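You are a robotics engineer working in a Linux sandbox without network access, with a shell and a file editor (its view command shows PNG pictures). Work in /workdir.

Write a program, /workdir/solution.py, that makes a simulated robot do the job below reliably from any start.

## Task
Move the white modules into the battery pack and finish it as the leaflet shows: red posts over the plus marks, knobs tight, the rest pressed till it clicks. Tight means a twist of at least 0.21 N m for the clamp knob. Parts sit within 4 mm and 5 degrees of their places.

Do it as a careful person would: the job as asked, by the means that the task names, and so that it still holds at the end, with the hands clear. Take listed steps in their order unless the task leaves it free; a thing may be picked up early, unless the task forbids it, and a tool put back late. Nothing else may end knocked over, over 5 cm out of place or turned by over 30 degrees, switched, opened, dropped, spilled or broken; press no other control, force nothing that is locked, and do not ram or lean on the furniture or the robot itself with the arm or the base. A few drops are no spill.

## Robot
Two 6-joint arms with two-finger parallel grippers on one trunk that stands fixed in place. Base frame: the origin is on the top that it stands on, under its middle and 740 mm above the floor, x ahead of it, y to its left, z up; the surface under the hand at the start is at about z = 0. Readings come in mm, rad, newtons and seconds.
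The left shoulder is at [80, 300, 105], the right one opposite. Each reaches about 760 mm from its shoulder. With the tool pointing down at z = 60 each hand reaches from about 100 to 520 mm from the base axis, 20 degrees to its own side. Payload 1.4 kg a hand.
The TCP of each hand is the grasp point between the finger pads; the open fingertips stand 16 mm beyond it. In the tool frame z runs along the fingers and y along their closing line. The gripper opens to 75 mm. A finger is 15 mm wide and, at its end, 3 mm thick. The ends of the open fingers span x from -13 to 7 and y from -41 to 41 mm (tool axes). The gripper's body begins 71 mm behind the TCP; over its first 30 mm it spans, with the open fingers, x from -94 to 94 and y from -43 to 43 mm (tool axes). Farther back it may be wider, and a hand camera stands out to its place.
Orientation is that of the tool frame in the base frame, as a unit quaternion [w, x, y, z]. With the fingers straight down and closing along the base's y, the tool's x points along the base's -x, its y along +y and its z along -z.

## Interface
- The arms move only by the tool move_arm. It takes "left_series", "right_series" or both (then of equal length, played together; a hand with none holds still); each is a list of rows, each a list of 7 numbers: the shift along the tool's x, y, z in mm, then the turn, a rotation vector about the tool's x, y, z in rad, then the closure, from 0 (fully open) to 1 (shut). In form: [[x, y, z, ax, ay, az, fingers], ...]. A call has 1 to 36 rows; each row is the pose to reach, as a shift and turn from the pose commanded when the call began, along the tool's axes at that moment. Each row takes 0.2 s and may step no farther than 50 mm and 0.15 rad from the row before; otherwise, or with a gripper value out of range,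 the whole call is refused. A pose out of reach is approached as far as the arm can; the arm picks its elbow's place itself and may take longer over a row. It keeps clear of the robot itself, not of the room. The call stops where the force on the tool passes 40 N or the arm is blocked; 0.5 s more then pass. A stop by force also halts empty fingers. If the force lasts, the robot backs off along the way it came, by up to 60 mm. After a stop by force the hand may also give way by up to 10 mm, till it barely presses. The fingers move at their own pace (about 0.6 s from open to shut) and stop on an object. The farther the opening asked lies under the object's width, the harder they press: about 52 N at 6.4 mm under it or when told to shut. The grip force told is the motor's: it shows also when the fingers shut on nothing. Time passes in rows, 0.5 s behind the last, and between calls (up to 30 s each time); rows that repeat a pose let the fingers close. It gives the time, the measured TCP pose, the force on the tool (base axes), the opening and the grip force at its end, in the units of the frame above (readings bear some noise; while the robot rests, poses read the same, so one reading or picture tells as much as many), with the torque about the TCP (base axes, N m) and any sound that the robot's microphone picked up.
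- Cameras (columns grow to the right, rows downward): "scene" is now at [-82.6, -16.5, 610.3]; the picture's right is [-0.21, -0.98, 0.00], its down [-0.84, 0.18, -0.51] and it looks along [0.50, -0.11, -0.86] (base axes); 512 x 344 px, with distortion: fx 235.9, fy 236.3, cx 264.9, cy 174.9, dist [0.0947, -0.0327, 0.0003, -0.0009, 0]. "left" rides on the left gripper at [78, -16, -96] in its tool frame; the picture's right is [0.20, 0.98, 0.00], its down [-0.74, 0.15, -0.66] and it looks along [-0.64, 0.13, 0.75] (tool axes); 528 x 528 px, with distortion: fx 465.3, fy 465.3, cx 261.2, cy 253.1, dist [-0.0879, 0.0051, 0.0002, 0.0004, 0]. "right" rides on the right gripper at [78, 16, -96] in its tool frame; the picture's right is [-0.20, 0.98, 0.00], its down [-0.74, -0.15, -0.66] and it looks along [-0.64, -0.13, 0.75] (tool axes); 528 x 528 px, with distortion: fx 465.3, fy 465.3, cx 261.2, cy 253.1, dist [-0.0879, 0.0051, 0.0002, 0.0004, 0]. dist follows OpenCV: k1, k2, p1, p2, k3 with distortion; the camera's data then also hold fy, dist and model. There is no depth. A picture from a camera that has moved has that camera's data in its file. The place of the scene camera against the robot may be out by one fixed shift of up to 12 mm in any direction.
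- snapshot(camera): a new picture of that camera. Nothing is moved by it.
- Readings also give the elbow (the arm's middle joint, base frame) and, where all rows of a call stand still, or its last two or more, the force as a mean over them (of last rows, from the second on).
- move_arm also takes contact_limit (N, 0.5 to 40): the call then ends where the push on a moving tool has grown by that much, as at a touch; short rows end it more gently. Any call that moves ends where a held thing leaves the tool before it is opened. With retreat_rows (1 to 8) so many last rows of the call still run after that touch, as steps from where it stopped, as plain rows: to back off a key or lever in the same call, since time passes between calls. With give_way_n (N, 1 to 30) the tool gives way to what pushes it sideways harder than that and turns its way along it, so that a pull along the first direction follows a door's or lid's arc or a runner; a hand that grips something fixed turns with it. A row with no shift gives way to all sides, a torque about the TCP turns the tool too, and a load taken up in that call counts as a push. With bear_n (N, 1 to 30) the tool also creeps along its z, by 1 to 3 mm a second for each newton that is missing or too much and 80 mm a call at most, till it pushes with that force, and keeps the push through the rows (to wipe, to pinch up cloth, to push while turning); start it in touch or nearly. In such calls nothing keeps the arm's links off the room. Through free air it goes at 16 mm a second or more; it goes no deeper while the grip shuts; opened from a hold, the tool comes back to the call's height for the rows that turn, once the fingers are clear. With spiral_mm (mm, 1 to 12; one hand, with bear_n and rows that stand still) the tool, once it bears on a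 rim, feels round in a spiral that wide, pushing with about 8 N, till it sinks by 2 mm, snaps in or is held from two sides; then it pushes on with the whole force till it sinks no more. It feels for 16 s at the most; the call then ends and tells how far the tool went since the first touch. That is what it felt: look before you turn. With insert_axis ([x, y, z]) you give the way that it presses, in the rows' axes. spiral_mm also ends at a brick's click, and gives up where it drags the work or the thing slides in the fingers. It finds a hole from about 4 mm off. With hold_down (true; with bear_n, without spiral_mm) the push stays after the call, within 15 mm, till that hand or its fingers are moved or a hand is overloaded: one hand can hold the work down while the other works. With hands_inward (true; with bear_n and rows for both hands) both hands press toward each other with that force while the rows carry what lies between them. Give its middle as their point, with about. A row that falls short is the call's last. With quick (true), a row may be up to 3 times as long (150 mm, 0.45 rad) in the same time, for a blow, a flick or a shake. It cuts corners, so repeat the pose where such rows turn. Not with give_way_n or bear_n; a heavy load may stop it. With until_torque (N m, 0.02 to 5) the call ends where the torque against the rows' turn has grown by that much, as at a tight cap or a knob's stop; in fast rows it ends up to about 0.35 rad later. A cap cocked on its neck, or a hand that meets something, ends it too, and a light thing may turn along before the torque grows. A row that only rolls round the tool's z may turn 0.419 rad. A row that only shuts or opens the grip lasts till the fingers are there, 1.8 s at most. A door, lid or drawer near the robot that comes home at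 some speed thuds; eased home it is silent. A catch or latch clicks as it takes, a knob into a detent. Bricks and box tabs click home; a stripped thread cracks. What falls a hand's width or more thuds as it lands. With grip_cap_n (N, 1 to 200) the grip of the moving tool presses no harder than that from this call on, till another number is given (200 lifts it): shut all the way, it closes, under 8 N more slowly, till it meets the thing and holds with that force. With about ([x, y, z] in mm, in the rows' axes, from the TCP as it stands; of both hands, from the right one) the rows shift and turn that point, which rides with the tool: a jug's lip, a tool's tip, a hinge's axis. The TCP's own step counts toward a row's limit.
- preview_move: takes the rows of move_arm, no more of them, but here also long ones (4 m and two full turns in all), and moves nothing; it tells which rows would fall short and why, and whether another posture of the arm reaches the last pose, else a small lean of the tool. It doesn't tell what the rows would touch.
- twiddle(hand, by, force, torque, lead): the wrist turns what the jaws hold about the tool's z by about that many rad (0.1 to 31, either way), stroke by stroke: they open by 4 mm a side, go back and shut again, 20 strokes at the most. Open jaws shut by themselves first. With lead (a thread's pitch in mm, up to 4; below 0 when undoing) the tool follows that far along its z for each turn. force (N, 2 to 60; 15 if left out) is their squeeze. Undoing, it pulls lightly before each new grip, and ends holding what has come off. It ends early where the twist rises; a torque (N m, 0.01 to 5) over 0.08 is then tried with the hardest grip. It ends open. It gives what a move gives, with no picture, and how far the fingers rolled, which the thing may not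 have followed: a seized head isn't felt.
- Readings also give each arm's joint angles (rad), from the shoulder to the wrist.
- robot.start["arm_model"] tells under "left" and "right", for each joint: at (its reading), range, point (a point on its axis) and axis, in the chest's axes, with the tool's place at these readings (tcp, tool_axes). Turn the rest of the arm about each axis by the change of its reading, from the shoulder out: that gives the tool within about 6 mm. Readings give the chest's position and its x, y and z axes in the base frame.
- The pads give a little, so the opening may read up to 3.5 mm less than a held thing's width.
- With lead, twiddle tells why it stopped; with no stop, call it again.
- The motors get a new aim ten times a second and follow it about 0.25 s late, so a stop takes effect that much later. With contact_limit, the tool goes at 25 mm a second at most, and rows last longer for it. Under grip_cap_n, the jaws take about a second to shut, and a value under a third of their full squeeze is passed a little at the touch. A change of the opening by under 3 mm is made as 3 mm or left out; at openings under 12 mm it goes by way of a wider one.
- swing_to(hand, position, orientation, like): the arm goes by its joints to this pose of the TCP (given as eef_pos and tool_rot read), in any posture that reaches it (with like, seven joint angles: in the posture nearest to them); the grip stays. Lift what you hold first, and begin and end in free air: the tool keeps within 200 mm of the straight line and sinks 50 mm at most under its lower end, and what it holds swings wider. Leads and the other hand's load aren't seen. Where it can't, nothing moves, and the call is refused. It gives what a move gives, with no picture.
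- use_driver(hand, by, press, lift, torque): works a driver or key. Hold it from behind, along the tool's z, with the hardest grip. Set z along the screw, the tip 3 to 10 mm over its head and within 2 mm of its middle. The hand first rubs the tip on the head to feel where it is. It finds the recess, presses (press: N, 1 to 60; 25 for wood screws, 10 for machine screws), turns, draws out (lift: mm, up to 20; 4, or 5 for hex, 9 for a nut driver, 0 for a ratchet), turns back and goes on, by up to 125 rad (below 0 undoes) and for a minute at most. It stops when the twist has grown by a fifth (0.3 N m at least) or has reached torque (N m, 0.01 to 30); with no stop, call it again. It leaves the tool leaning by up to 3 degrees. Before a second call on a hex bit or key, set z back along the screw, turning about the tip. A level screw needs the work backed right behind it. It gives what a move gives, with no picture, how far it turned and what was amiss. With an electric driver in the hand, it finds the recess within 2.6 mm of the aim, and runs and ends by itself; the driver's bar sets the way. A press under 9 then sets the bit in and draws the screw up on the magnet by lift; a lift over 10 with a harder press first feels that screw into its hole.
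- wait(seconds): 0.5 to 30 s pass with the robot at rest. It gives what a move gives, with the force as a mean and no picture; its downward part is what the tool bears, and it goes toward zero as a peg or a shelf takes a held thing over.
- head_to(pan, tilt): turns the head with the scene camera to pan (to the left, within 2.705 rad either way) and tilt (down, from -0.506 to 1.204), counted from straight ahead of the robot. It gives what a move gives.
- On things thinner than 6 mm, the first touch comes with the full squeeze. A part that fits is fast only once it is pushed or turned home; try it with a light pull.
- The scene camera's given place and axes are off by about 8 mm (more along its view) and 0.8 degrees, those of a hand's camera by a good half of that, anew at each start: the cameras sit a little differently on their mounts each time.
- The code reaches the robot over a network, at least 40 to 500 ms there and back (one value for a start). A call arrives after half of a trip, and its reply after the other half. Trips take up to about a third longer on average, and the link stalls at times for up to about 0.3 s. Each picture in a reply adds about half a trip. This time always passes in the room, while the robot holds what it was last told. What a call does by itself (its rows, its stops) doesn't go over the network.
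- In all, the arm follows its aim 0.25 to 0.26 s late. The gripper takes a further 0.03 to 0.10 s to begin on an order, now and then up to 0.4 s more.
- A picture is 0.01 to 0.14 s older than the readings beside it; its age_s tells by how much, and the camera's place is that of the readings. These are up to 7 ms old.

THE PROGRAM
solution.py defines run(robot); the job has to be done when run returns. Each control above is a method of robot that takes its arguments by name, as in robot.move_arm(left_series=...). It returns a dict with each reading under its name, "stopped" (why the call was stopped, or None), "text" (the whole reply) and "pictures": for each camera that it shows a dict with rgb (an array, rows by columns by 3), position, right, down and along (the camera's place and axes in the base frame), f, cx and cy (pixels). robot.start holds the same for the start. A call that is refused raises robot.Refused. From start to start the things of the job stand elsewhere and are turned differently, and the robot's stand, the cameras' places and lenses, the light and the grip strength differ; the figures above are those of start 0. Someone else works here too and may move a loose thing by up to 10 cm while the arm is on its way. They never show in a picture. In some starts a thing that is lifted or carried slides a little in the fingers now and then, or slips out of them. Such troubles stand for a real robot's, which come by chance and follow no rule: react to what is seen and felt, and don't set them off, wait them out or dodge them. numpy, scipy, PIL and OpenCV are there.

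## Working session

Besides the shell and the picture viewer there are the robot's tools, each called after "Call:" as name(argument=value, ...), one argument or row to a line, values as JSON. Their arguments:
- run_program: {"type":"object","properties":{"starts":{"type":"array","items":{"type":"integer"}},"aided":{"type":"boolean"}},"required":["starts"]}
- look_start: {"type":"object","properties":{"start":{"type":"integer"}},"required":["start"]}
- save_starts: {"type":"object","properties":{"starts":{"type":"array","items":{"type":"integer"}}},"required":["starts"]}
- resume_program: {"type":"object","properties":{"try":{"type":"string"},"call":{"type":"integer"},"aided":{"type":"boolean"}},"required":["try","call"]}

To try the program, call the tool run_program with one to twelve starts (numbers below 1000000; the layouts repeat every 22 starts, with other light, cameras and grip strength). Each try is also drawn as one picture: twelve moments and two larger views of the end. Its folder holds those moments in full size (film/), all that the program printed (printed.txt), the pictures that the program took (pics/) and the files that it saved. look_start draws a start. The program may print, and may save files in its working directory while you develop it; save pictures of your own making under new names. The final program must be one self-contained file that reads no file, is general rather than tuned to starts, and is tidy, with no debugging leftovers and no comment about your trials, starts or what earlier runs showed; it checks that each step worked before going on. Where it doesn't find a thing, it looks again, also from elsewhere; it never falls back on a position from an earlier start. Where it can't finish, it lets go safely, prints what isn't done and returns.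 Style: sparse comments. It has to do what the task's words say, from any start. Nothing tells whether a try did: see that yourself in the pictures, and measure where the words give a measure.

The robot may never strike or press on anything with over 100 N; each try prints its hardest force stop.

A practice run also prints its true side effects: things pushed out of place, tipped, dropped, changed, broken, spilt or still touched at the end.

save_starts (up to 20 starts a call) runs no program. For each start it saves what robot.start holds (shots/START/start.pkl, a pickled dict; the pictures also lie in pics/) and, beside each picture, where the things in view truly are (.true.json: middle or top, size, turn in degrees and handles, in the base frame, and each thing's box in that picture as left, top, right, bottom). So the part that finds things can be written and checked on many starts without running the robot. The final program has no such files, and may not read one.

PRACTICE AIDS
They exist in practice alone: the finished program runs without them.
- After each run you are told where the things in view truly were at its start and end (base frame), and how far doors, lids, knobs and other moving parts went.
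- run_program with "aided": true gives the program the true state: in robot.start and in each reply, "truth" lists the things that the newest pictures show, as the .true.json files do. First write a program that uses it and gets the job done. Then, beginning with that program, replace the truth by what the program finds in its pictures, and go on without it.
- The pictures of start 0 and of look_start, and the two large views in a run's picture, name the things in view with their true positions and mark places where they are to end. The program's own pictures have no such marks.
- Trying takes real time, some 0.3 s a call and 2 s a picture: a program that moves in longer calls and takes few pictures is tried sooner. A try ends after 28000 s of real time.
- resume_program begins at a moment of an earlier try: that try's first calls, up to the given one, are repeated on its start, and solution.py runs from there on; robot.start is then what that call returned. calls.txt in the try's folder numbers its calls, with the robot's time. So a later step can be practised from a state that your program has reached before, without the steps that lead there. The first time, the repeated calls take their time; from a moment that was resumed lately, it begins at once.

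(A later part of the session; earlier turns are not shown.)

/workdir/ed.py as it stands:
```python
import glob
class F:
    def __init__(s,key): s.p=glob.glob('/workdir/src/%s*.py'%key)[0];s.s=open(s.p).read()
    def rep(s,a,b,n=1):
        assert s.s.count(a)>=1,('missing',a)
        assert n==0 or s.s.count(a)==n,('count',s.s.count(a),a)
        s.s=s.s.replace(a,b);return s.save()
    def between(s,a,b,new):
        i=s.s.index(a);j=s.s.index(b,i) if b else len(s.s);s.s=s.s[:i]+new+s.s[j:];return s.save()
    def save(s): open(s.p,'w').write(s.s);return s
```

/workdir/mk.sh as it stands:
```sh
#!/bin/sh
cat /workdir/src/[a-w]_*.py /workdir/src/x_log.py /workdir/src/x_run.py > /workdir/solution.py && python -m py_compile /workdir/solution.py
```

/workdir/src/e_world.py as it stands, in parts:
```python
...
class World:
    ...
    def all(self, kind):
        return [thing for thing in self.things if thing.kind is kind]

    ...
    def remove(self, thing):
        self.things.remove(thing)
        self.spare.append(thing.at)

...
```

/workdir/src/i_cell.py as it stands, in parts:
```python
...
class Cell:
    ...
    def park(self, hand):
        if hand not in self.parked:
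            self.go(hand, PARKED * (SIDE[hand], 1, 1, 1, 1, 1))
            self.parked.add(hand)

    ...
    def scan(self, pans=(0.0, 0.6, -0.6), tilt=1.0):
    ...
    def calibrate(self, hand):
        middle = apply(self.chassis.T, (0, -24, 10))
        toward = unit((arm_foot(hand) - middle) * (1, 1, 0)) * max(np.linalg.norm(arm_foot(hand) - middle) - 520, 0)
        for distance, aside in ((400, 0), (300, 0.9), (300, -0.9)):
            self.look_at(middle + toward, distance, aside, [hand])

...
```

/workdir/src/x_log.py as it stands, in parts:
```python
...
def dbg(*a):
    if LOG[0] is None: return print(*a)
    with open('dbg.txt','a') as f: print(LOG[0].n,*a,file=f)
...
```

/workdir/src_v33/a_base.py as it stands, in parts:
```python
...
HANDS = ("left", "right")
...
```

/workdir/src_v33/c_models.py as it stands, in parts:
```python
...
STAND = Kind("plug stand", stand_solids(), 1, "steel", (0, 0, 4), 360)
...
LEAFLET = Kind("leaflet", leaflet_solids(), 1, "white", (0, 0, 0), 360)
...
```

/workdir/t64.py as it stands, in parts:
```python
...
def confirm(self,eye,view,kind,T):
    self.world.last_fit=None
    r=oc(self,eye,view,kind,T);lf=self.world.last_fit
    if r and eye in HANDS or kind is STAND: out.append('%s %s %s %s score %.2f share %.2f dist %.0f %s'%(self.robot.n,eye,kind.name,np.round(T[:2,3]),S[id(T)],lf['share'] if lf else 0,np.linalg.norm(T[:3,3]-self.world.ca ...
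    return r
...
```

```bash
cd /workdir && export OMP_NUM_THREADS=1 OPENBLAS_NUM_THREADS=1 && cat > e2.py <<'E'
from ed import F
F('f').rep("""                    new = self.confirm(eye, view, kind, T) if plain else []
""","""                    if kind is STAND:
                        plain = plain and score > 0.5 and np.linalg.norm((T - finder.camera)[:3, 3]) < 420
                    new = self.confirm(eye, view, kind, T) if plain else []
""")
F('f').rep("""    def lacks(self, kind):
""","""    def drop_guesses(self):
        \"\"\"Forgets what rests on the head's camera as it was before the hands' cameras corrected it.\"\"\"
        self.leads, self.ground.bare[:] = [], False
        for leaflet in self.world.all(LEAFLET):
            self.world.remove(leaflet)

    def lacks(self, kind):
""")
F('i').rep("""            self.calibrate(hand)
""","""            self.calibrate(hand)
        for hand in HANDS:
            self.park(hand)
        self.eyes.drop_guesses()
        self.scan()
        dbg('leaflet', [t.T[:3, 3] for t in self.world.all(LEAFLET)]) #dbg
""")
E
python e2.py && ./mk.sh && cat src/h_plan.py
```

```text
# Planning: room for the arm, paths, and the grasps and stopovers that bring a part to its place.

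ROOMY, HEADROOM, LEAST_MARGIN = 15.0, 88.0, 0.04
READY = np.array([0.0, -0.35, 1.55, 1.25, 0.0, 0.0])


class Stop:
    """A place for a part; mouth is the height over it at which the part meets the rim of what takes it."""

    def __init__(self, where, turn=0.0, mouth=0.0, base=None, seat=None, cost=0.0):
        self.where, self.turn, self.mouth, self.base, self.seat, self.cost = where, turn, mouth, base, seat, cost

    def pose(self, rise=0.0):
        return shifted(self.where() @ flat(0, 0, self.turn), (0, 0, rise))


def berth(hand, q, gaps):
    """How far hand and wrist, at these readings, stay outside the room that the robot keeps clear about itself."""
    frames, column = chain(hand, q), arm_foot(hand) * (1, -1, 1)
    tools, shoulder = frames[-1], frames[1]
    fingers = np.vstack([FINGER_BALLS * (1, s, 1, 1) for s in BOTH])
    balls = np.vstack([fingers, HAND_BALLS * (1, SIDE[hand], 1, 1)])
    P = np.einsum("nij,kj->nki", tools[:, :3, :3], balls[:, :3]) + tools[:, None, :3, 3]
    P[:, :4] += np.sign(fingers[:, 1:2]) * (np.reshape(gaps, (-1, 1)) / 2 * tools[:, :3, 1])[:, None]
    least = np.min([np.linalg.norm(F[:, :2, 3] - column[:2], axis=1) for F in frames[3:5]], axis=0) - PARKED_RADIUS - WRIST_RADIUS
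    for points, rods in ((P, FIXED_RODS + [(column + 80 * Z, column + 370 * Z, PARKED_RADIUS)]),
                         ((P - shoulder[:, None, :3, 3]) @ shoulder[:, :3, :3], SHOULDER_RODS)):
        for a, b, radius in rods:
            along = np.subtract(b, a)
            off = points - a - np.clip((points - a) @ along / (along @ along), 0, 1)[..., None] * along
            least = np.minimum(least, (np.linalg.norm(off, axis=-1) - balls[:, 3]).min(1) - radius)
    return least


def turns_of(kind):
    return np.arange(0, 2 * math.pi - 0.01, kind.period if kind.period > 1 else math.pi / 6)


class Planner:
    def __init__(self, world, ground):
        self.world, self.ground = world, ground
        self.failures = []

    def margin(self, hand, T):
        return self.world.rough_joints(hand, T)[1]

    def easiest(self, hand, tools):
        """The first of these poses that is well within reach and clear of the robot, or else the best of them."""
        q, margins = self.world.rough_joints(hand, np.array(tools))
        return tools[np.minimum(np.minimum(margins / 0.12, (berth(hand, q, self.world.arms[hand].gap) - 4) / 12), 1).argmax()]

    def obstacles(self, hand=None, without=None):
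        found = [(t.shape, t.T) for t in self.world.things if not t.hand and t is not without] + [(TRUNK, np.eye(4))]
        for other in HANDS if hand else ():
            if other != hand:
                arm = self.world.arms[other]
                frames = self.world.links(other, arm.q)
                found += [(LINKS[0], frames[0])] + list(zip(BERTHS, frames))[1:]
                found += [(arm.held.shape, self.world.where(arm.held))] if arm.held else []
        return found

    @staticmethod
    def room_for(shape, T, obstacles, most=ROOMY):
        return min([most] + [gap_between(shape, T, other, at, most) for other, at in obstacles])

    @staticmethod
    def hand_parts(T, gap, held):
        return [(fingers_shape(round(gap)), T, 0), (CASING, T, 2)] + ([(held.shape, T @ held.T, 0)] if held else [])

    def lowest(self, T, gap, held):
        return min(apply(at, shape.hull)[:, 2].min() - extra for shape, at, extra in self.hand_parts(T, gap, held))

    def room(self, hand, T, gap, obstacles, held=None, most=ROOMY):
        """The least distance of arm, hand and load from the table and the obstacles; the bulkier parts need more."""
        q = self.world.rough_joints(hand, T)[0]
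        frames = self.world.links(hand, q)
        least = min(most, self.lowest(T, gap, held), berth(hand, q[None], gap)[0] - 3)
        for shape, at, extra in self.hand_parts(T, gap, held):
            least = self.room_for(shape, at, obstacles, least + extra) - extra
        if held:
            least = self.room_for(held.shape, T @ held.T, list(zip(LINKS, frames))[:2], least)
        for shape, at in list(zip(LINKS, frames))[2:]:
            least = min(least, apply(at, shape.hull)[:, 2].min() - 8, self.room_for(shape, at, obstacles, least + 8) - 8)
        return least

    def opening(self, hand, T, width, obstacles):
        """The gap to open to at a grasp, and the room that is then left on the fingers' tighter side."""
        best = (-np.inf, FULL_GAP)
        for gap in np.minimum(width + np.array([20, 14, 10, 7]), FULL_GAP):
            if (gap - width) / 2 > best[0]:
                best = max(best, (min(self.room(hand, T, gap, obstacles, most=8), (gap - width) / 2), float(gap)))
        return best[::-1]

    def clear_rise(self, thing, T):
        obstacles = self.obstacles(without=thing)
        rises = (h for h in range(20, 120, 8) if self.room_for(thing.shape, shifted(T, (0, 0, h)), obstacles) > 7)
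        return next(rises, 120)

    def raised(self, hand, q, height):
        """A posture with the tool at that height: straight up as far as that goes, then by the shoulder."""
        T = fk(hand, q)
        for z in np.arange(T[2, 3] + 10, height + 5, 10):
            higher, margin = ik(hand, shifted(T, (0, 0, z - T[2, 3])))
            if margin < 0.08:
                break
            q = higher
        while fk(hand, q)[2, 3] < height - 6 and q[1] > -1.2:
            q = q - (0, 0.02, 0, 0, 0, 0)
        return q

    def detours(self, hand, start, goal):
        """Postures to go by, the plainest first."""
        low = max(fk(hand, q)[2, 3] for q in (start, goal))
        yield []
        ups = [[self.raised(hand, q, low + h) for q in (start, goal)] for h in (0, 25, 55, 90, 140, 200)]
        yield from ups
        tucked = [np.concatenate([q[:1], READY[1:5], q[5:]]) for q in (start, goal)]
        yield from ([up[0], *tucked, up[1]] for up in ups[2:5:2])
        yield tucked
        rng = self.world.rng
        for _ in range(150):
            ends = [((start, goal), *ups)[k][side] for side, k in enumerate(rng.integers(0, 4, 2))]
            between = np.clip(ends + rng.normal(size=(2, 6)) * (0.5, 0.3, 0.4, 0.4, 0.3, 0.6), Q_LOW + 0.45, Q_HIGH - 0.1)
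            yield [ends[0], *between[rng.random(2) < 0.65], ends[1]]

    def path(self, hand, goal):
        """Rows of joint readings from where the arm is to the readings goal, high enough for what may have been moved."""
        arm, obstacles = self.world.arms[hand], self.obstacles(hand)

        def survey(q):
            T = self.world.arm_pose(hand, q, arm.way)
            return self.room(hand, T, arm.gap, obstacles, arm.held), self.lowest(T, arm.gap, arm.held), T[:3, 3]

        rooms, heights, ends = map(np.array, zip(survey(arm.q), survey(goal)))
        best = (np.inf, None)
        for count, between in enumerate(self.detours(hand, arm.q, goal)):
            rows, lack = rows_through(hand, [arm.q, *between, goal]), 0.0
            for q in rows[:-1]:
                room, height, at = survey(q)
                far = np.linalg.norm(ends - at, axis=1)
                lack = max(lack, min(ROOMY - 1, *(rooms - 2 + 0.2 * far)) - room, 0.2 * (min(HEADROOM, *(heights - 6 + 0.6 * far)) - height))
                lack = lack if room > min(7, *(rooms - 2 + 0.05 * far)) else np.inf
                if lack >= best[0]:
                    break
            best = min(best, (lack, rows), key=lambda option: option[0])
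            if best[0] <= 0.3 * max(count - 8, 0):
                return best[1]
        raise NoWay(f"no free way for the {hand} arm")

    def spots(self, thing, most):
        """Free places on the table, the roomiest first."""
        size = np.sort(thing.shape.high - thing.shape.low)[1] / 2
        room = self.ground.room(self.obstacles(without=thing))
        cells = self.ground.points
        usable = (room > size + 14) & (cells[..., 0] > 70) & (cells[..., 0] < 540) & (np.abs(cells[..., 1]) < 560)
        merit = np.where(usable, np.minimum(room - size, 70) - 0.12 * np.abs(cells[..., 1]), -np.inf)
        found = []
        while len(found) < most and np.isfinite(merit.max()):
            found.append(cells[np.unravel_index(merit.argmax(), merit.shape)])
            merit[np.linalg.norm(cells - found[-1], axis=-1) < 65] = -np.inf
        return found

    def table_stops(self, thing):
        """Places on the table, with the part lying as it is laid out or, less safely, standing on its foot or otherwise."""
        rests = thing.kind.rests
        ways = [(rests[0], 0.0)] + [(rests[-1], 2.5)] * (thing.kind in (MONITOR, PLUG)) + [(T, 2.0) for T in thing.kind.falls * thing.fallen]
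        return [Stop(lambda T=flat(*spot[:2], yaw) @ rest: T, cost=cost) for spot in self.spots(thing, 32 if len(ways) < 3 else 16) for rest, cost in ways
                for yaw in np.arange(12) * math.pi / 6]

    def costs(self, tools, grasps, rises, margins):
        """For each pose of a part, hand and grasp: how awkward it is, by the arm's limits, the tool's lean and what has failed."""
        lean = np.arccos(np.clip(-tools[..., 2, 2], -1, 1))
        lowest = np.minimum((tools[..., 2, :3] @ CASING.hull.T).min(-1) - 3, (tools[..., 2, :3] @ fingers_shape(40).hull.T).min(-1))
        base = np.where((lean < 1.12) & (lowest + tools[..., 2, 3] > 0.5), 1.5 * lean ** 2 + [g.cost for g in grasps], np.inf)
        above = tools.copy()
        above[..., 2, 3] += np.array(rises)[:, None]
        gaps, costs = np.broadcast_to([g.span + 10 for g in grasps], lean.shape), []
        for hand in HANDS:
            q, margin = self.world.rough_joints(hand, tools)
            margin = np.minimum(margin, self.margin(hand, above) + 0.02)
            cost = np.where(margin > margins, base + 30 * np.maximum(0.3 - margin, 0) ** 2 + 60 * np.maximum(0.085 - margin, 0), np.inf)
            near = np.isfinite(cost) & (tools[..., 0, 3] < 380)
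            if near.any():
                clear = berth(hand, q[near], gaps[near])
                cost[near] += np.where(clear > 4, np.maximum(22 - clear, 0) ** 2 / 90, np.inf)
            for T in (T for by, T in self.failures if by == hand):
                turn = np.arccos(np.clip((np.sum(tools[..., :3, :3] * T[:3, :3], axis=(-1, -2)) - 1) / 2, -1, 1))
                cost += 2.5 * np.exp(-turn / 0.3 - np.sum((tools[..., :3, 3] - T[:3, 3]) ** 2, axis=-1) / 50 ** 2)
            costs.append(cost)
        return np.stack(costs, 1)

    def makeshifts(self, thing, most=30):
        """Grasps off the middle or askew by which a part that lies badly can be taken at all."""
        grasps = [Grasp(g.T, g.width, g.cost + 1 + (skew / 0.2) ** 2, skew, thing.T[2, :3])
                  for g in thing.kind.grasps + thing.kind.makeshifts + thing.kind.rightings * thing.fallen for skew in fan(0.42, 0.14)]
        cost = self.costs(np.array([[thing.T @ g.entry for g in grasps]]), grasps, [12], LEAST_MARGIN)[0]
        obstacles, found = self.obstacles(without=thing), []
        for k in np.argsort(cost, axis=None)[:min(np.isfinite(cost).sum(), 400)]:
            hand, grasp = HANDS[k // len(grasps)], grasps[k % len(grasps)]
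            if len(found) < most and self.opening(hand, thing.T @ grasp.entry, grasp.span, obstacles)[1] > 0.8:
                found.append(grasp)
        return found

    def drag(self, thing):
        """Hand, grasp and shift by which a part that is out of reach can be drawn nearer, by its far edge or a handle."""
        if min(np.linalg.norm(thing.T[:3, 3] - arm_foot(hand)) for hand in HANDS) < 400:
            return None
        up, obstacles = thing.T[2, :3], self.obstacles(without=thing)
        grasps = [Grasp(shifted(g.T, -up * abs(tilt) * g.width / 7), g.width, g.cost + (tilt / 0.25) ** 2, tilt, np.cross(g.T[:3, 1], up), 12)
                  for g in thing.kind.makeshifts if g.T[:3, 2] @ up < -0.75 for tilt in fan(0.6, 0.1)] + thing.kind.handles
        cost = self.costs(np.array([[thing.T @ g.entry for g in grasps]]), grasps, [12], LEAST_MARGIN)[0]
        for k in np.argsort(cost, axis=None)[:min(np.isfinite(cost).sum(), 300)]:
            hand, grasp = HANDS[k // len(grasps)], grasps[k % len(grasps)]
            T, inward = thing.T @ grasp.entry, unit((arm_foot(hand) - thing.T[:3, 3]) * (1, 1, 0))
            if self.opening(hand, T, grasp.span, obstacles)[1] > 0.8:
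                shifts = [np.zeros(3)]
                for turn in (0, 0.4, -0.4, 0.8, -0.8):
                    for shift in np.arange(10, 121, 10)[:, None] * (rz(turn) @ inward):
                        if self.room_for(thing.shape, shifted(thing.T, shift), obstacles) < min(10, self.room_for(thing.shape, thing.T, obstacles)) or \
                                self.margin(hand, shifted(T, shift)) < LEAST_MARGIN or self.room(hand, shifted(T, shift), grasp.span + 7, obstacles) < 0.8:
                            break
                        shifts.append(shift)
                shift = max(shifts, key=lambda shift: shift @ inward)
                if shift @ inward > 25:
                    return hand, grasp, shift
        return None

    def route(self, thing, goals, stopovers=()):
        """The cheapest way to one of the goals: its cost, and hand, grasp and stop of its first leg; None if there is none."""
        best = self.search(thing, goals, [])
        if best is None or best[0] > 4:
            stopovers = list(stopovers) + self.table_stops(thing)
            best = self.search(thing, goals, stopovers)
            if not thing.hand and (best is None or best[0] > 6):
                best = self.search(thing, goals, stopovers, self.makeshifts(thing)) or best
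        return best

    def search(self, thing, goals, stopovers, makeshifts=()):
        grasps = thing.kind.grasps + thing.kind.rightings * thing.fallen
        plain, ends = len(grasps), slice(1, 1 + len(goals))
        grasps += [Grasp(inv(thing.T), thing.width)] if thing.hand else makeshifts
        stops = [None] + goals + stopovers
        poses = [self.world.where(thing)] + [stop.pose() for stop in stops[1:]]
        tools = np.array(poses)[:, None] @ np.array([g.T for g in grasps])
        tools[0] = poses[0] @ np.array([g.entry for g in grasps])
        rises = [12] + [self.clear_rise(thing, goals[0].pose())] * len(goals) + [25 + stop.mouth for stop in stopovers]
        margins = np.full(tools.shape[:2], 0.085)
        margins[0] = margins[:, plain:] = LEAST_MARGIN
        puts = self.costs(tools, grasps, rises, margins)
        if thing.kind is KNOB:
            for k, hand in enumerate(HANDS):
                puts[ends, k] += 25 * (1 + tools[ends, :, 2, 2]).clip(0) ** 0.5 + (ik(hand, tools[ends])[0][..., 5] + 1.6).clip(0)
        picks = puts.copy()
        picks[1:, :, plain:] = np.inf
        puts[1:] += np.array([stop.cost for stop in stops[1:]])[:, None, None]
        if thing.hand:
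            puts[ends, :, -1] += 5 * thing.setbacks ** 2
            picks[0] = np.inf
            picks[0, HANDS.index(thing.hand), -1] = 0
        else:
            puts[[bool(stop and stop.base) for stop in stops], :, plain:] = np.inf
        picks, puts = picks.reshape(len(stops), -1), puts.reshape(len(stops), -1)
        obstacles, checked = self.obstacles(without=thing), {(0, picks[0].argmin())} if thing.hand else set()
        for _ in range(900):
            total, legs = cheapest(picks, puts, len(goals))
            if not np.isfinite(total):
                return None
            touched = {(node, label) for start, label, stop in legs for node in (start, stop)}
            if checked.issuperset(touched):
                _, label, stop = legs[0]
                return total, HANDS[label // len(grasps)], grasps[label % len(grasps)], stops[stop]
            for node, label in touched - checked:
                checked.add((node, label))
                hand, k = HANDS[label // len(grasps)], label % len(grasps)
                room = self.opening(hand, tools[node, k], grasps[k].width if node else grasps[k].span, obstacles)[1]
                more = 0.15 * max(6 - room, 0) if room > (-0.5 if thing.hand and k == plain else 0.8) else np.inf
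                if node > len(goals) and not stops[node].base:
                    more += 2 * (room < 3)
                    if self.room_for(thing.shape, poses[node], obstacles) < 12:
                        puts[node] = np.inf
                picks[node, label] += more
                puts[node, label] += more
        return None

    def view_pose(self, hand, target, distance, aside=0.0):
        """A free pose of the tool from which its camera sees a point, from about that far and that far round."""
        other = next(name for name in HANDS if name != hand)
        screens = [(TRUNK, np.eye(4)), (CASING, self.world.tool(other))] + list(zip(LINKS, chain(other, self.world.arms[other].q)))
        arm, mount, obstacles = self.world.arms[hand], self.world.mount(hand), self.obstacles(hand)
        bearing = math.atan2(*(target - arm_foot(hand))[1::-1])
        eye, sight = mount[:3, 3], mount[:3, :3] @ unit((0, -0.2, 1))
        grid = np.meshgrid(fan(3.0, 0.3), fan(0.75, 0.15), fan(0.6, 0.3), (0.7, 0.85, 1, 1.2, 1.5))
        turn, lean, tilt, farther = (values.ravel() for values in grid)
        tools = np.tile(np.eye(4), (len(turn), 1, 1))
        tools[:, :3, :3] = Rotation.from_euler("ZYX", np.column_stack([bearing + turn, math.pi - lean, tilt])).as_matrix()
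        tools[:, :3, 3] = target - np.einsum("nij,nj->ni", tools[:, :3, :3], eye + sight * distance * farther[:, None])
        q, margins = self.world.rough_joints(hand, tools)
        costs = np.abs(turn - aside) + 1.5 * np.abs(lean + 0.3) + 3 * np.abs(farther - 1) + 2 * np.abs(tilt)
        usable = np.flatnonzero((margins > 0.1) & (q[:, 0] * SIDE[hand] > -1.75) & (tools[:, 2, 3] > HEADROOM + 30))
        for k in usable[np.argsort(costs[usable])][:300]:
            line = np.linspace(apply(tools[k], eye), target, 20)[:-1]
            own = list(zip(LINKS, chain(hand, q[k])))[:2]
            if all(shape.distance(apply(inv(at), line), 15) > 8 for shape, at in screens + own) and \
                    self.room(hand, tools[k], arm.gap, obstacles, arm.held, 30) > 25:
                return tools[k]
        return None


def cheapest(picks, puts, goals, stopover=3.0):
    """The cheapest chain of at most four legs from node 0 to one of the next nodes: its cost and (start, label, stop) of each."""
    labels = np.arange(picks.shape[1])
    to = puts[1:1 + goals].argmin(0) + 1
    values, steps = [puts[to, labels]], [(to, None)]
    for _ in range(3 * (len(picks) > 1 + goals)):
        onward = picks + values[-1]
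        onward[:1 + goals] = np.inf
        through = puts + onward.min(1)[:, None] + stopover
        to = through.argmin(0)
        values.append(through[to, labels])
        steps.append((to, onward.argmin(1)))
    totals = picks[0] + np.array(values)
    depth, label = np.unravel_index(totals.argmin(), totals.shape)
    legs, start = [], 0
    for to, following in steps[depth::-1]:
        legs.append((start, label, to[label]))
        start, label = to[label], None if following is None else following[to[label]]
    return float(totals.min()), legs


def rows_through(hand, postures):
    """Joint readings, row by row, along straight lines between postures, slowing down at each."""
    rows = []
    for a, b in zip(postures, postures[1:]):
        poses = [fk(hand, a + s * (b - a)) for s in np.linspace(0, 1, 6)]
        length = sum(max(np.linalg.norm(B[:3, 3] - A[:3, 3]) / 36, angle_between(A, B) / 0.11) for A, B in zip(poses, poses[1:]))
        count = math.ceil(length) + 3
        speed = np.minimum(np.minimum(np.arange(count) + 1, count - np.arange(count) - 0.5), 3)
        rows += [a + s * (b - a) for s in np.cumsum(speed) / speed.sum()] if length > 0.01 else []
    return rows or [postures[-1]]
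```

Call:
run_program(
  starts=[57,59,62,68,80,45],
)

```text
start 57: the program ran to its end; ended at 1235 s after 487 calls; force stops 0; side effects: pk knob0 is still touched; picture: runs/035_start57/film.png
truly, at the start (base frame, mm): pack chassis middle [321.0, 150.0, 42.0], turned -90.0 degrees; pack module middle [143.0, 411.0, 36.0], turned 12.0 degrees; pack module middle [272.0, 696.0, 36.0], turned -77.0 degrees; pack module middle [361.0, 396.0, 36.0], turned -87.0 degrees; pack module middle [503.0, 450.0, 36.0], turned -82.0 degrees; cooling spacer middle [429.0, -102.0, 47.0], turned -119.0 degrees; cooling spacer middle [408.0, -141.0, 47.0], turned -119.0 degrees; cooling spacer middle [387.0, -179.0, 47.0], turned -119.0 degrees; cooling spacer middle [365.0, -218.0, 47.0], turned -119.0 degrees; cooling spacer middle [344.0, -257.0, 47.0], turned -119.0 degrees; clamp frame middle [479.0, 145.0, 18.0], turned -88.0 degrees; clamp knob middle [583.0, -140.0, 15.0], turned -64.0 degrees; clamp knob middle [255.0, -93.0, 15.0], turned -79.0 degrees; busbar link middle [333.0, -390.0, 9.0], turned -122.0 degrees; busbar link middle [112.0, -72.0, 9.0], turned -9.0 degrees; busbar link middle [120.0, 153.0, 9.0], turned -19.0 degrees
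truly, at the end (base frame, mm): pack chassis middle [321.0, 150.0, 42.0], turned -90.0 degrees; pack module middle [344.0, 50.0, 46.0], turned 90.0 degrees; pack module middle [345.0, 117.0, 46.0], turned -91.0 degrees; pack module middle [345.0, 249.0, 46.0], turned -90.0 degrees; pack module middle [344.0, 182.0, 46.0], turned 90.0 degrees; cooling spacer middle [344.0, 281.0, 51.0], turned -89.0 degrees; cooling spacer middle [344.0, 83.0, 51.0], turned -91.0 degrees; cooling spacer middle [345.0, 215.0, 51.0], turned -91.0 degrees; cooling spacer middle [346.0, 18.0, 51.0], turned -90.0 degrees; cooling spacer middle [345.0, 150.0, 51.0], turned 90.0 degrees; clamp frame middle [344.0, 151.0, 72.0], turned -90.0 degrees; clamp knob middle [345.0, -10.0, 97.0], turned -5.0 degrees; clamp knob middle [345.0, 310.0, 96.0], turned 130.0 degrees; busbar link middle [333.0, -390.0, 9.0], turned -122.0 degrees; busbar link middle [112.0, -72.0, 9.0], turned -9.0 degrees; busbar link middle [120.0, 153.0, 9.0], turned -19.0 degrees
Mishap: the clamp frame does not sit in its place
IndexError: list index out of range
487 calls 1022s {'move_arm': 678, 'head_to': 13, 'snapshot': 163}

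start 59: the program ran to its end; ended at 2010 s after 892 calls; force stops 0; side effects: none; picture: runs/035_start59/film.png
truly, at the start (base frame, mm): pack chassis middle [295.0, 252.0, 42.0], turned -95.0 degrees; pack module middle [217.0, 576.0, 36.0], turned 92.0 degrees; pack module middle [330.0, 768.0, 36.0], turned 99.0 degrees; pack module middle [254.0, 490.0, 36.0], turned -104.0 degrees; pack module middle [370.0, 600.0, 36.0], turned 96.0 degrees; cooling spacer middle [438.0, -23.0, 47.0], turned -83.0 degrees; cooling spacer middle [443.0, -67.0, 47.0], turned -83.0 degrees; cooling spacer middle [448.0, -110.0, 47.0], turned -83.0 degrees; cooling spacer middle [453.0, -154.0, 47.0], turned -83.0 degrees; cooling spacer middle [459.0, -198.0, 47.0], turned -83.0 degrees; clamp frame middle [513.0, 251.0, 18.0], turned -91.0 degrees; clamp knob middle [418.0, -286.0, 15.0], turned -98.0 degrees; clamp knob middle [537.0, -83.0, 15.0], turned -69.0 degrees; busbar link middle [277.0, -116.0, 9.0], turned -91.0 degrees; busbar link middle [111.0, -127.0, 9.0], turned -152.0 degrees; busbar link middle [109.0, -33.0, 9.0], turned 95.0 degrees
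truly, at the end (base frame, mm): pack chassis middle [295.0, 252.0, 42.0], turned -95.0 degrees; pack module middle [310.0, 151.0, 46.0], turned 85.0 degrees; pack module middle [316.0, 217.0, 46.0], turned -95.0 degrees; pack module middle [328.0, 349.0, 46.0], turned -95.0 degrees; pack module middle [321.0, 283.0, 46.0], turned 85.0 degrees; cooling spacer middle [312.0, 184.0, 51.0], turned -96.0 degrees; cooling spacer middle [305.0, 119.0, 51.0], turned -96.0 degrees; cooling spacer middle [318.0, 250.0, 51.0], turned -96.0 degrees; cooling spacer middle [325.0, 315.0, 51.0], turned 84.0 degrees; clamp frame middle [320.0, 249.0, 72.0], turned 85.0 degrees; clamp knob middle [304.0, 91.0, 91.0], turned -138.0 degrees; busbar link middle [276.0, 254.0, 80.0], turned 85.0 degrees; busbar link middle [355.0, 180.0, 80.0], turned -95.0 degrees; busbar link middle [367.0, 312.0, 80.0], turned -96.0 degrees; terminal cap middle [285.0, 353.0, 82.0], turned 175.0 degrees; terminal cap middle [266.0, 155.0, 82.0], turned -121.0 degrees
Mishap: the clamp frame does not sit in its place
Mishap: the clamp frame does not sit in its place
Mishap: the clamp frame does not sit in its place
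Mishap: no service plug was found within reach
Mishap: no service plug was found within reach
Mishap: no service plug was found within reach
Mishap: no service plug was found within reach
Not done: service plug
892 calls 1906s {'move_arm': 1412, 'head_to': 14, 'snapshot': 233, 'swing_to': 4}

start 62: the program ran to its end; ended at 1980 s after 846 calls; force stops 0; side effects: none; picture: runs/035_start62/film.png
truly, at the start (base frame, mm): pack chassis middle [280.0, -127.0, 42.0], turned -91.0 degrees; pack module middle [249.0, 110.0, 36.0], turned -86.0 degrees; pack module middle [301.0, 200.0, 36.0], turned -87.0 degrees; pack module middle [460.0, 117.0, 36.0], turned -82.0 degrees; pack module middle [442.0, 203.0, 36.0], turned -98.0 degrees; cooling spacer middle [475.0, -364.0, 47.0], turned -91.0 degrees; cooling spacer middle [474.0, -408.0, 47.0], turned -91.0 degrees; cooling spacer middle [473.0, -452.0, 47.0], turned -91.0 degrees; cooling spacer middle [472.0, -496.0, 47.0], turned -91.0 degrees; cooling spacer middle [471.0, -540.0, 47.0], turned -91.0 degrees; clamp frame middle [500.0, -149.0, 18.0], turned -93.0 degrees; clamp knob middle [376.0, -580.0, 15.0], turned -176.0 degrees; clamp knob middle [247.0, -572.0, 15.0], turned -160.0 degrees; busbar link middle [226.0, -473.0, 9.0], turned 30.0 degrees; busbar link middle [316.0, -407.0, 9.0], turned 176.0 degrees; busbar link middle [454.0, -640.0, 9.0], turned 90.0 degrees
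truly, at the end (base frame, mm): pack chassis middle [280.0, -127.0, 42.0], turned -91.0 degrees; pack module middle [304.0, -161.0, 46.0], turned -91.0 degrees; pack module middle [305.0, -94.0, 46.0], turned 89.0 degrees; pack module middle [307.0, -28.0, 46.0], turned -91.0 degrees; pack module middle [302.0, -226.0, 46.0], turned 88.0 degrees; cooling spacer middle [301.0, -259.0, 51.0], turned -91.0 degrees; cooling spacer middle [304.0, -127.0, 51.0], turned -90.0 degrees; cooling spacer middle [306.0, -62.0, 51.0], turned -91.0 degrees; cooling spacer middle [303.0, -193.0, 51.0], turned -91.0 degrees; cooling spacer middle [308.0, 5.0, 51.0], turned -91.0 degrees; clamp frame middle [305.0, -129.0, 72.0], turned -92.0 degrees; clamp knob middle [308.0, 32.0, 91.0], turned 140.0 degrees; clamp knob middle [300.0, -288.0, 91.0], turned -173.0 degrees; busbar link middle [345.0, -195.0, 80.0], turned -91.0 degrees; busbar link middle [261.0, -127.0, 80.0], turned -91.0 degrees; busbar link middle [349.0, -63.0, 80.0], turned -92.0 degrees
The pack is finished.
846 calls 1867s {'move_arm': 1456, 'head_to': 13, 'snapshot': 174, 'swing_to': 7}

start 68: the program ran to its end; ended at 1990 s after 891 calls; force stops 0; side effects: none; picture: runs/035_start68/film.png
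truly, at the start (base frame, mm): pack chassis middle [334.0, 282.0, 42.0], turned -89.0 degrees; pack module middle [278.0, 510.0, 36.0], turned -89.0 degrees; pack module middle [308.0, 598.0, 36.0], turned -85.0 degrees; pack module middle [447.0, 522.0, 36.0], turned -77.0 degrees; pack module middle [635.0, 540.0, 36.0], turned 100.0 degrees; cooling spacer middle [494.0, 23.0, 47.0], turned -94.0 degrees; cooling spacer middle [491.0, -21.0, 47.0], turned -94.0 degrees; cooling spacer middle [487.0, -65.0, 47.0], turned -94.0 degrees; cooling spacer middle [484.0, -109.0, 47.0], turned -94.0 degrees; cooling spacer middle [480.0, -153.0, 47.0], turned -94.0 degrees; clamp frame middle [512.0, 279.0, 18.0], turned -89.0 degrees; clamp knob middle [447.0, -234.0, 15.0], turned 158.0 degrees; clamp knob middle [57.0, 139.0, 15.0], turned -149.0 degrees; busbar link middle [124.0, -87.0, 9.0], turned 0.0 degrees; busbar link middle [282.0, -166.0, 9.0], turned -161.0 degrees; busbar link middle [164.0, 129.0, 9.0], turned -147.0 degrees
truly, at the end (base frame, mm): pack chassis middle [334.0, 282.0, 42.0], turned -89.0 degrees; pack module middle [358.0, 249.0, 46.0], turned -89.0 degrees; pack module middle [356.0, 382.0, 46.0], turned -89.0 degrees; pack module middle [358.0, 315.0, 46.0], turned 91.0 degrees; pack module middle [360.0, 184.0, 46.0], turned 91.0 degrees; cooling spacer middle [356.0, 415.0, 51.0], turned -89.0 degrees; cooling spacer middle [360.0, 215.0, 51.0], turned -89.0 degrees; cooling spacer middle [361.0, 149.0, 51.0], turned -89.0 degrees; cooling spacer middle [356.0, 348.0, 51.0], turned 91.0 degrees; cooling spacer middle [357.0, 281.0, 51.0], turned -89.0 degrees; clamp frame middle [358.0, 282.0, 72.0], turned -89.0 degrees;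 clamp knob middle [360.0, 122.0, 91.0], turned 84.0 degrees; busbar link middle [315.0, 281.0, 80.0], turned -90.0 degrees; busbar link middle [399.0, 349.0, 80.0], turned 91.0 degrees; busbar link middle [402.0, 217.0, 80.0], turned -89.0 degrees; terminal cap middle [313.0, 380.0, 82.0], turned 28.0 degrees
Mishap: the black cap is not where it was
Mishap: the left arm is held up
Mishap: the service plug does not sit in its place
The pack is finished.
891 calls 1896s {'move_arm': 1457, 'head_to': 14, 'snapshot': 199, 'swing_to': 19}

start 80: the program ran to its end; ended at 1953 s after 782 calls; force stops 0; side effects: none; picture: runs/035_start80/film.png
truly, at the start (base frame, mm): pack chassis middle [334.0, 279.0, 42.0], turned -88.0 degrees; pack module middle [154.0, 597.0, 36.0], turned -27.0 degrees; pack module middle [295.0, 586.0, 36.0], turned 81.0 degrees; pack module middle [429.0, 506.0, 36.0], turned -87.0 degrees; pack module middle [639.0, 540.0, 36.0], turned -1.0 degrees; cooling spacer middle [395.0, -2.0, 47.0], turned -90.0 degrees; cooling spacer middle [395.0, -46.0, 47.0], turned -90.0 degrees; cooling spacer middle [395.0, -90.0, 47.0], turned -90.0 degrees; cooling spacer middle [396.0, -134.0, 47.0], turned -90.0 degrees; cooling spacer middle [396.0, -178.0, 47.0], turned -90.0 degrees; clamp frame middle [498.0, 269.0, 18.0], turned -85.0 degrees; clamp knob middle [222.0, -172.0, 15.0], turned 58.0 degrees; clamp knob middle [383.0, -279.0, 15.0], turned 75.0 degrees; busbar link middle [290.0, -46.0, 9.0], turned -121.0 degrees; busbar link middle [72.0, 83.0, 9.0], turned -109.0 degrees; busbar link middle [162.0, -58.0, 9.0], turned 69.0 degrees
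truly, at the end (base frame, mm): pack chassis middle [334.0, 279.0, 42.0], turned -88.0 degrees; pack module middle [354.0, 379.0, 46.0], turned -88.0 degrees; pack module middle [363.0, 181.0, 46.0], turned 92.0 degrees; pack module middle [360.0, 247.0, 46.0], turned -88.0 degrees; pack module middle [358.0, 312.0, 46.0], turned 92.0 degrees; cooling spacer middle [361.0, 214.0, 51.0], turned -89.0 degrees; cooling spacer middle [353.0, 412.0, 51.0], turned -88.0 degrees; cooling spacer middle [363.0, 148.0, 51.0], turned -89.0 degrees; cooling spacer middle [355.0, 345.0, 51.0], turned -89.0 degrees; cooling spacer middle [358.0, 280.0, 51.0], turned -89.0 degrees; clamp frame middle [359.0, 280.0, 72.0], turned -88.0 degrees; clamp knob middle [364.0, 120.0, 91.0], turned 152.0 degrees; busbar link middle [315.0, 278.0, 80.0], turned 91.0 degrees; busbar link middle [399.0, 347.0, 80.0], turned 93.0 degrees; busbar link middle [404.0, 215.0, 80.0], turned -87.0 degrees; terminal cap middle [311.0, 377.0, 82.0], turned -97.0 degrees
Mishap: the clamp knob is not where it was
The pack is finished.
782 calls 1779s {'move_arm': 1383, 'head_to': 13, 'snapshot': 180, 'swing_to': 5}

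start 45: the program ran to its end; ended at 951 s after 418 calls; force stops 0; side effects: pk knob1 is still touched; picture: runs/035_start45/film.png
truly, at the start (base frame, mm): pack chassis middle [328.0, -159.0, 42.0], turned -91.0 degrees; pack module middle [308.0, 89.0, 36.0], turned -72.0 degrees; pack module middle [315.0, 202.0, 36.0], turned -103.0 degrees; pack module middle [157.0, 26.0, 36.0], turned 47.0 degrees; pack module middle [574.0, 156.0, 36.0], turned 141.0 degrees; cooling spacer middle [486.0, -397.0, 47.0], turned -90.0 degrees; cooling spacer middle [487.0, -441.0, 47.0], turned -90.0 degrees; cooling spacer middle [487.0, -485.0, 47.0], turned -90.0 degrees; cooling spacer middle [487.0, -529.0, 47.0], turned -90.0 degrees; cooling spacer middle [488.0, -573.0, 47.0], turned -90.0 degrees; clamp frame middle [496.0, -180.0, 18.0], turned -88.0 degrees; clamp knob middle [256.0, -517.0, 15.0], turned 104.0 degrees; clamp knob middle [304.0, -583.0, 15.0], turned 18.0 degrees; busbar link middle [73.0, -580.0, 9.0], turned 31.0 degrees; busbar link middle [278.0, -421.0, 9.0], turned 32.0 degrees; busbar link middle [380.0, -435.0, 9.0], turned -118.0 degrees
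truly, at the end (base frame, mm): pack chassis middle [328.0, -159.0, 42.0], turned -91.0 degrees; pack module middle [352.0, -192.0, 46.0], turned -91.0 degrees; pack module middle [350.0, -258.0, 46.0], turned 89.0 degrees; pack module middle [354.0, -60.0, 46.0], turned -92.0 degrees; pack module middle [353.0, -126.0, 46.0], turned 89.0 degrees; cooling spacer middle [350.0, -291.0, 51.0], turned -91.0 degrees; cooling spacer middle [352.0, -159.0, 51.0], turned -91.0 degrees; cooling spacer middle [354.0, -93.0, 51.0], turned -91.0 degrees; cooling spacer middle [352.0, -225.0, 51.0], turned -91.0 degrees; cooling spacer middle [356.0, -26.0, 51.0], turned -91.0 degrees; clamp frame middle [352.0, -158.0, 72.0], turned -91.0 degrees; clamp knob middle [349.0, -319.0, 91.0], turned 76.0 degrees; clamp knob middle [355.0, 1.0, 97.0], turned 90.0 degrees; busbar link middle [73.0, -580.0, 9.0], turned 31.0 degrees; busbar link middle [278.0, -421.0, 9.0], turned 32.0 degrees; busbar link middle [380.0, -435.0, 9.0], turned -118.0 degrees
IndexError: list index out of range
418 calls 839s {'move_arm': 610, 'head_to': 11, 'snapshot': 88}
```

```bash
cd /workdir; for r in 57 59 62 68 80 45; do echo == $r; grep -E "TROUBLE|BASE NOT|NOT SEEN|sits|proud|DISPR|File|leaflet" runs/035_start$r/dbg.txt | cut -c1-130 | head -40; done
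```

```text
== 57
30 leaflet [array([554., 128.,   0.])]
52 DISPROVED black cap [168.5 369.4   0. ]
296 sits [-0.3 -2.2 -0.7 | -0.5 1.2 -1.9]
388 sits [2.2 -1.2 6.5 | 1.5 3.0 0.1]
388 NOT SEEN SEATED
390 sits [1.7 -0.6 6.8 | 1.9 3.1 0.2]
390 NOT SEEN SEATED
392 sits [0.4 -1.2 7.4 | 1.6 2.9 0.2]
392 TROUBLE the clamp frame does not sit in its place
  File "solution.py", line 2711, in run
  File "solution.py", line 2635, in work
  File "solution.py", line 2619, in persist
  File "solution.py", line 2635, in <lambda>
  File "solution.py", line 2583, in advance
  File "solution.py", line 2566, in clamp
  File "solution.py", line 2539, in wind
  File "solution.py", line 1596, in follow
== 59
30 leaflet [array([570., 240.,   0.])]
362 sits [-7.5 -1.4 6.1 | 1.2 -2.5 -0.4]
362 NOT SEEN SEATED
364 sits [-3.3 -0.6 6.6 | 2.3 -3.3 -0.6]
364 NOT SEEN SEATED
366 sits [-0.6 -1.2 7.2 | 2.1 -3.2 -0.7]
366 TROUBLE the clamp frame does not sit in its place
407 sits [-2.3 -0.7 6.6 | 2.9 -3.0 -0.4]
407 NOT SEEN SEATED
409 sits [-0.5 -0.3 7.2 | 1.7 -2.9 -0.3]
409 NOT SEEN SEATED
411 sits [0.7 -0.1 6.9 | 1.9 -3.2 -0.7]
411 TROUBLE the clamp frame does not sit in its place
443 sits [-9.9 -0.7 6.0 | 1.4 -2.6 -0.4]
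443 NOT SEEN SEATED
445 sits [-2.8 -0.2 6.8 | 1.7 -3.1 -0.5]
445 NOT SEEN SEATED
447 sits [-0.6 -0.3 7.0 | 1.9 -3.3 -0.9]
447 TROUBLE the clamp frame does not sit in its place
885 TROUBLE no service plug was found within reach
887 TROUBLE no service plug was found within reach
889 TROUBLE no service plug was found within reach
891 TROUBLE no service plug was found within reach
== 62
31 leaflet [array([ 570., -160.,    0.])]
840 sits [5.2 0.1 -2.2 | 0.6 -1.8 -0.4]
840 NOT SEEN SEATED
== 68
30 leaflet [array([574., 248.,   0.])]
685 TROUBLE the black cap is not where it was
731 TROUBLE the left arm is held up
832 sits [0.6 0.3 5.8 | 1.1 -0.4 -1.1]
844 proud [np.float64(2.5458283776964095)]
859 proud [np.float64(2.5458283776964095), np.float64(2.2378692014857933)]
861 TROUBLE the service plug does not sit in its place
== 80
30 leaflet [array([566., 240.,   0.])]
212 sits [-5.0 -0.8 -1.1 | -0.5 3.9 -1.1]
212 NOT SEEN SEATED
214 sits [-3.9 -0.3 -0.8 | -0.0 3.5 -2.3]
214 NOT SEEN SEATED
239 sits [0.7 -1.4 -1.3 | -0.3 0.1 -0.7]
329 TROUBLE the clamp knob is not where it was
778 sits [3.2 0.2 -3.6 | -0.1 -1.1 0.4]
778 NOT SEEN SEATED
780 sits [0.4 1.8 -1.7 | 0.2 -0.3 0.3]
== 45
30 leaflet [array([ 574., -144.,    0.])]
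  File "solution.py", line 2711, in run
  File "solution.py", line 2635, in work
  File "solution.py", line 2619, in persist
  File "solution.py", line 2635, in <lambda>
  File "solution.py", line 2583, in advance
  File "solution.py", line 2568, in clamp
  File "solution.py", line 2539, in wind
  File "solution.py", line 1596, in follow
```

```bash
cd /workdir && sed -n '2539p;1596p' runs/035_start57/solution.py; sed -n '/^36[0-9] /,$p' runs/035_start57/dbg.txt | cut -c1-150 | grep -v File; echo; tail -32 runs/035_start45/dbg.txt | grep -v File | cut -c1-150; tail -5 runs/035_start45/calls.txt
```

```text
        path = np.array([self.posture.q] + list(path) + [path[-1]] * (count - len(path) + 2))
            if arm.follow(rows(np.arange(NOTCH, end + NOTCH / 2, NOTCH)), touching=True, until_torque=TIGHT - 0.02):
363 ---
363 costs [0.6]
363 pick clamp frame left lean 16 gap 74 [480.7 148.4  13.7] 
371 at grasp [0.8 0.4 -0.2 | 0.1 0.1 0.1] gap 53.6 54
373 ---
373 put clamp frame [ 0.  0. 68.] lean 16 [347.1 153.1  67.9]
379 helper 0.66 [-2.0 0.0 0.4 | 0.2 -0.1 -0.1]
382 over [0.3 0.3 18.9 | 0.0 -0.1 0.0] down [0.3 1.1 6.2 | 0.1 -0.2 0.0] []
383 press 8 [345.  155.9  92.3] []
388 sees True 0.54 [-1.2 -2.2 6.5 | 3.1 -1.4 0.1]
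388 sits [2.2 -1.2 6.5 | 1.5 3.0 0.1]
388 NOT SEEN SEATED
390 sits [1.7 -0.6 6.8 | 1.9 3.1 0.2]
390 NOT SEEN SEATED
392 sits [0.4 -1.2 7.4 | 1.6 2.9 0.2]
392 TROUBLE the clamp frame does not sit in its place
392 ---
392 costs [3.1]
392 pick clamp frame left lean 29 gap 74 [345.3 153.   75.3] 
399 at grasp [-0.4 -0.4 -0.9 | -0.1 -0.1 0.0] gap 53.2 54
401 ---
401 put clamp frame [ 0.  0. 68.] lean 32 [346.5 153.3  67.9]
407 helper 0.68 [-2.7 0.0 0.2 | 0.5 -0.1 -0.1]
412 over [0.0 0.6 18.6 | 0.2 -0.0 -0.0] down [0.6 0.1 -0.7 | 0.5 -0.2 -0.0] []
413 press 8 [346.3 157.3  85.9] []
418 ---
418 costs [5.2, 0.7]
418 pick clamp knob left lean 0 gap 49 [258.3 -90.2   0. ] 
426 at grasp [0.0 0.1 1.0 | 0.0 0.0 0.3] gap 28.1 28.7
428 ---
428 put clamp knob [-160.     0.    82.3] lean 0 [345.8 313.3  82. ]
434 over [-0.8 0.3 5.0 | 0.1 0.1 -0.2] down [1.0 -0.1 0.0 | -0.1 0.0 0.4] []
436 thread -215.90200900330225 rise 0.502441547331486
440 ---
440 costs [9.1]
442 pick clamp knob right lean 36 gap 49 [ 586.9 -135.9    0.1] 
450 at grasp [0.2 0.5 0.3 | -0.1 0.1 0.2] gap 28.5 28.7
452 ---
452 put clamp knob None lean 36 [ 250. -110.    0.]
457 over [-0.8 0.7 4.7 | 0.1 0.2 0.0] down [0.4 -0.6 1.0 | -0.1 -0.2 -0.0] []
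460 ---
460 costs [4.5]
460 pick clamp knob right lean 12 gap 49 [ 250.7 -110.3    0. ] 
468 at grasp [0.2 -0.2 0.5 | -0.1 -0.1 0.1] gap 28.5 28.7
470 ---
470 put clamp knob [160.    0.   82.3] lean 11 [347.9  -7.   82.3]
477 over [-0.2 -0.3 5.3 | 0.0 -0.0 -0.0] down [-0.3 0.6 1.0 | -0.3 0.3 0.3] []
479 thread -13.932849960675643 rise -0.8594994709848294
483 ---
487 Traceback (most recent call last):
IndexError: list index out of range


330 over [0.4 -0.2 4.3 | -0.2 0.0 -0.0] down [-0.8 0.1 0.1 | 0.2 0.2 -0.1] []
333 thread -230.42062361604084 rise 0.38641332186499255
337 ---
337 costs [6.5]
337 pick clamp knob right lean 12 gap 49 [ 320.9 -583.     0. ] 
346 at grasp [-0.5 0.5 1.3 | -0.0 -0.3 0.0] gap 28.3 28.7
348 ---
348 put clamp knob [-160.     0.    82.3] lean 11 [366.6   0.8  81.9]
354 over [-0.3 -0.5 4.7 | -0.0 0.2 -0.1] down [-0.7 -0.7 1.3 | -0.2 -0.0 0.1] []
356 thread -7.2504641795450695 rise -0.26464938718686426
360 ---
366 stroke 239 turns 1.30 [0.6 0.2 -0.2 | -0.1 -0.1 -0.0] -0.10 28.6
372 stroke 239 turns 1.97 [0.1 -1.5 -0.2 | -0.2 -0.1 -0.0] -0.10 28.3
378 stroke 240 turns 2.63 [0.3 -0.9 -0.7 | -0.2 0.0 0.0] -0.07 28.0
385 stroke 239 turns 3.30 [0.4 -0.3 -0.8 | -0.1 0.1 -0.0] -0.09 28.8
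391 stroke 239 turns 3.96 [0.4 -0.4 -0.8 | 0.1 -0.2 -0.0] -0.07 28.0
397 stroke 239 turns 4.63 [0.8 -0.5 -0.4 | -0.0 -0.1 0.0] -0.11 28.0
403 stroke 239 turns 5.29 [0.8 0.1 0.2 | 0.1 -0.2 0.0] -0.12 28.8
408 stroke 72 turns 5.49 [0.7 0.7 -0.1 | 0.0 -0.2 0.0] 0.01 28.3
411 wound True [160.5 -0.5 77.7 | -0.2 0.1 -145.1]
411 ---
418 Traceback (most recent call last):
IndexError: list index out of range

414 941.3 s snapshot
415 945.6 s move_arm
416 947.5 s move_arm
417 949.5 s move_arm
418 951.1 s move_arm
```

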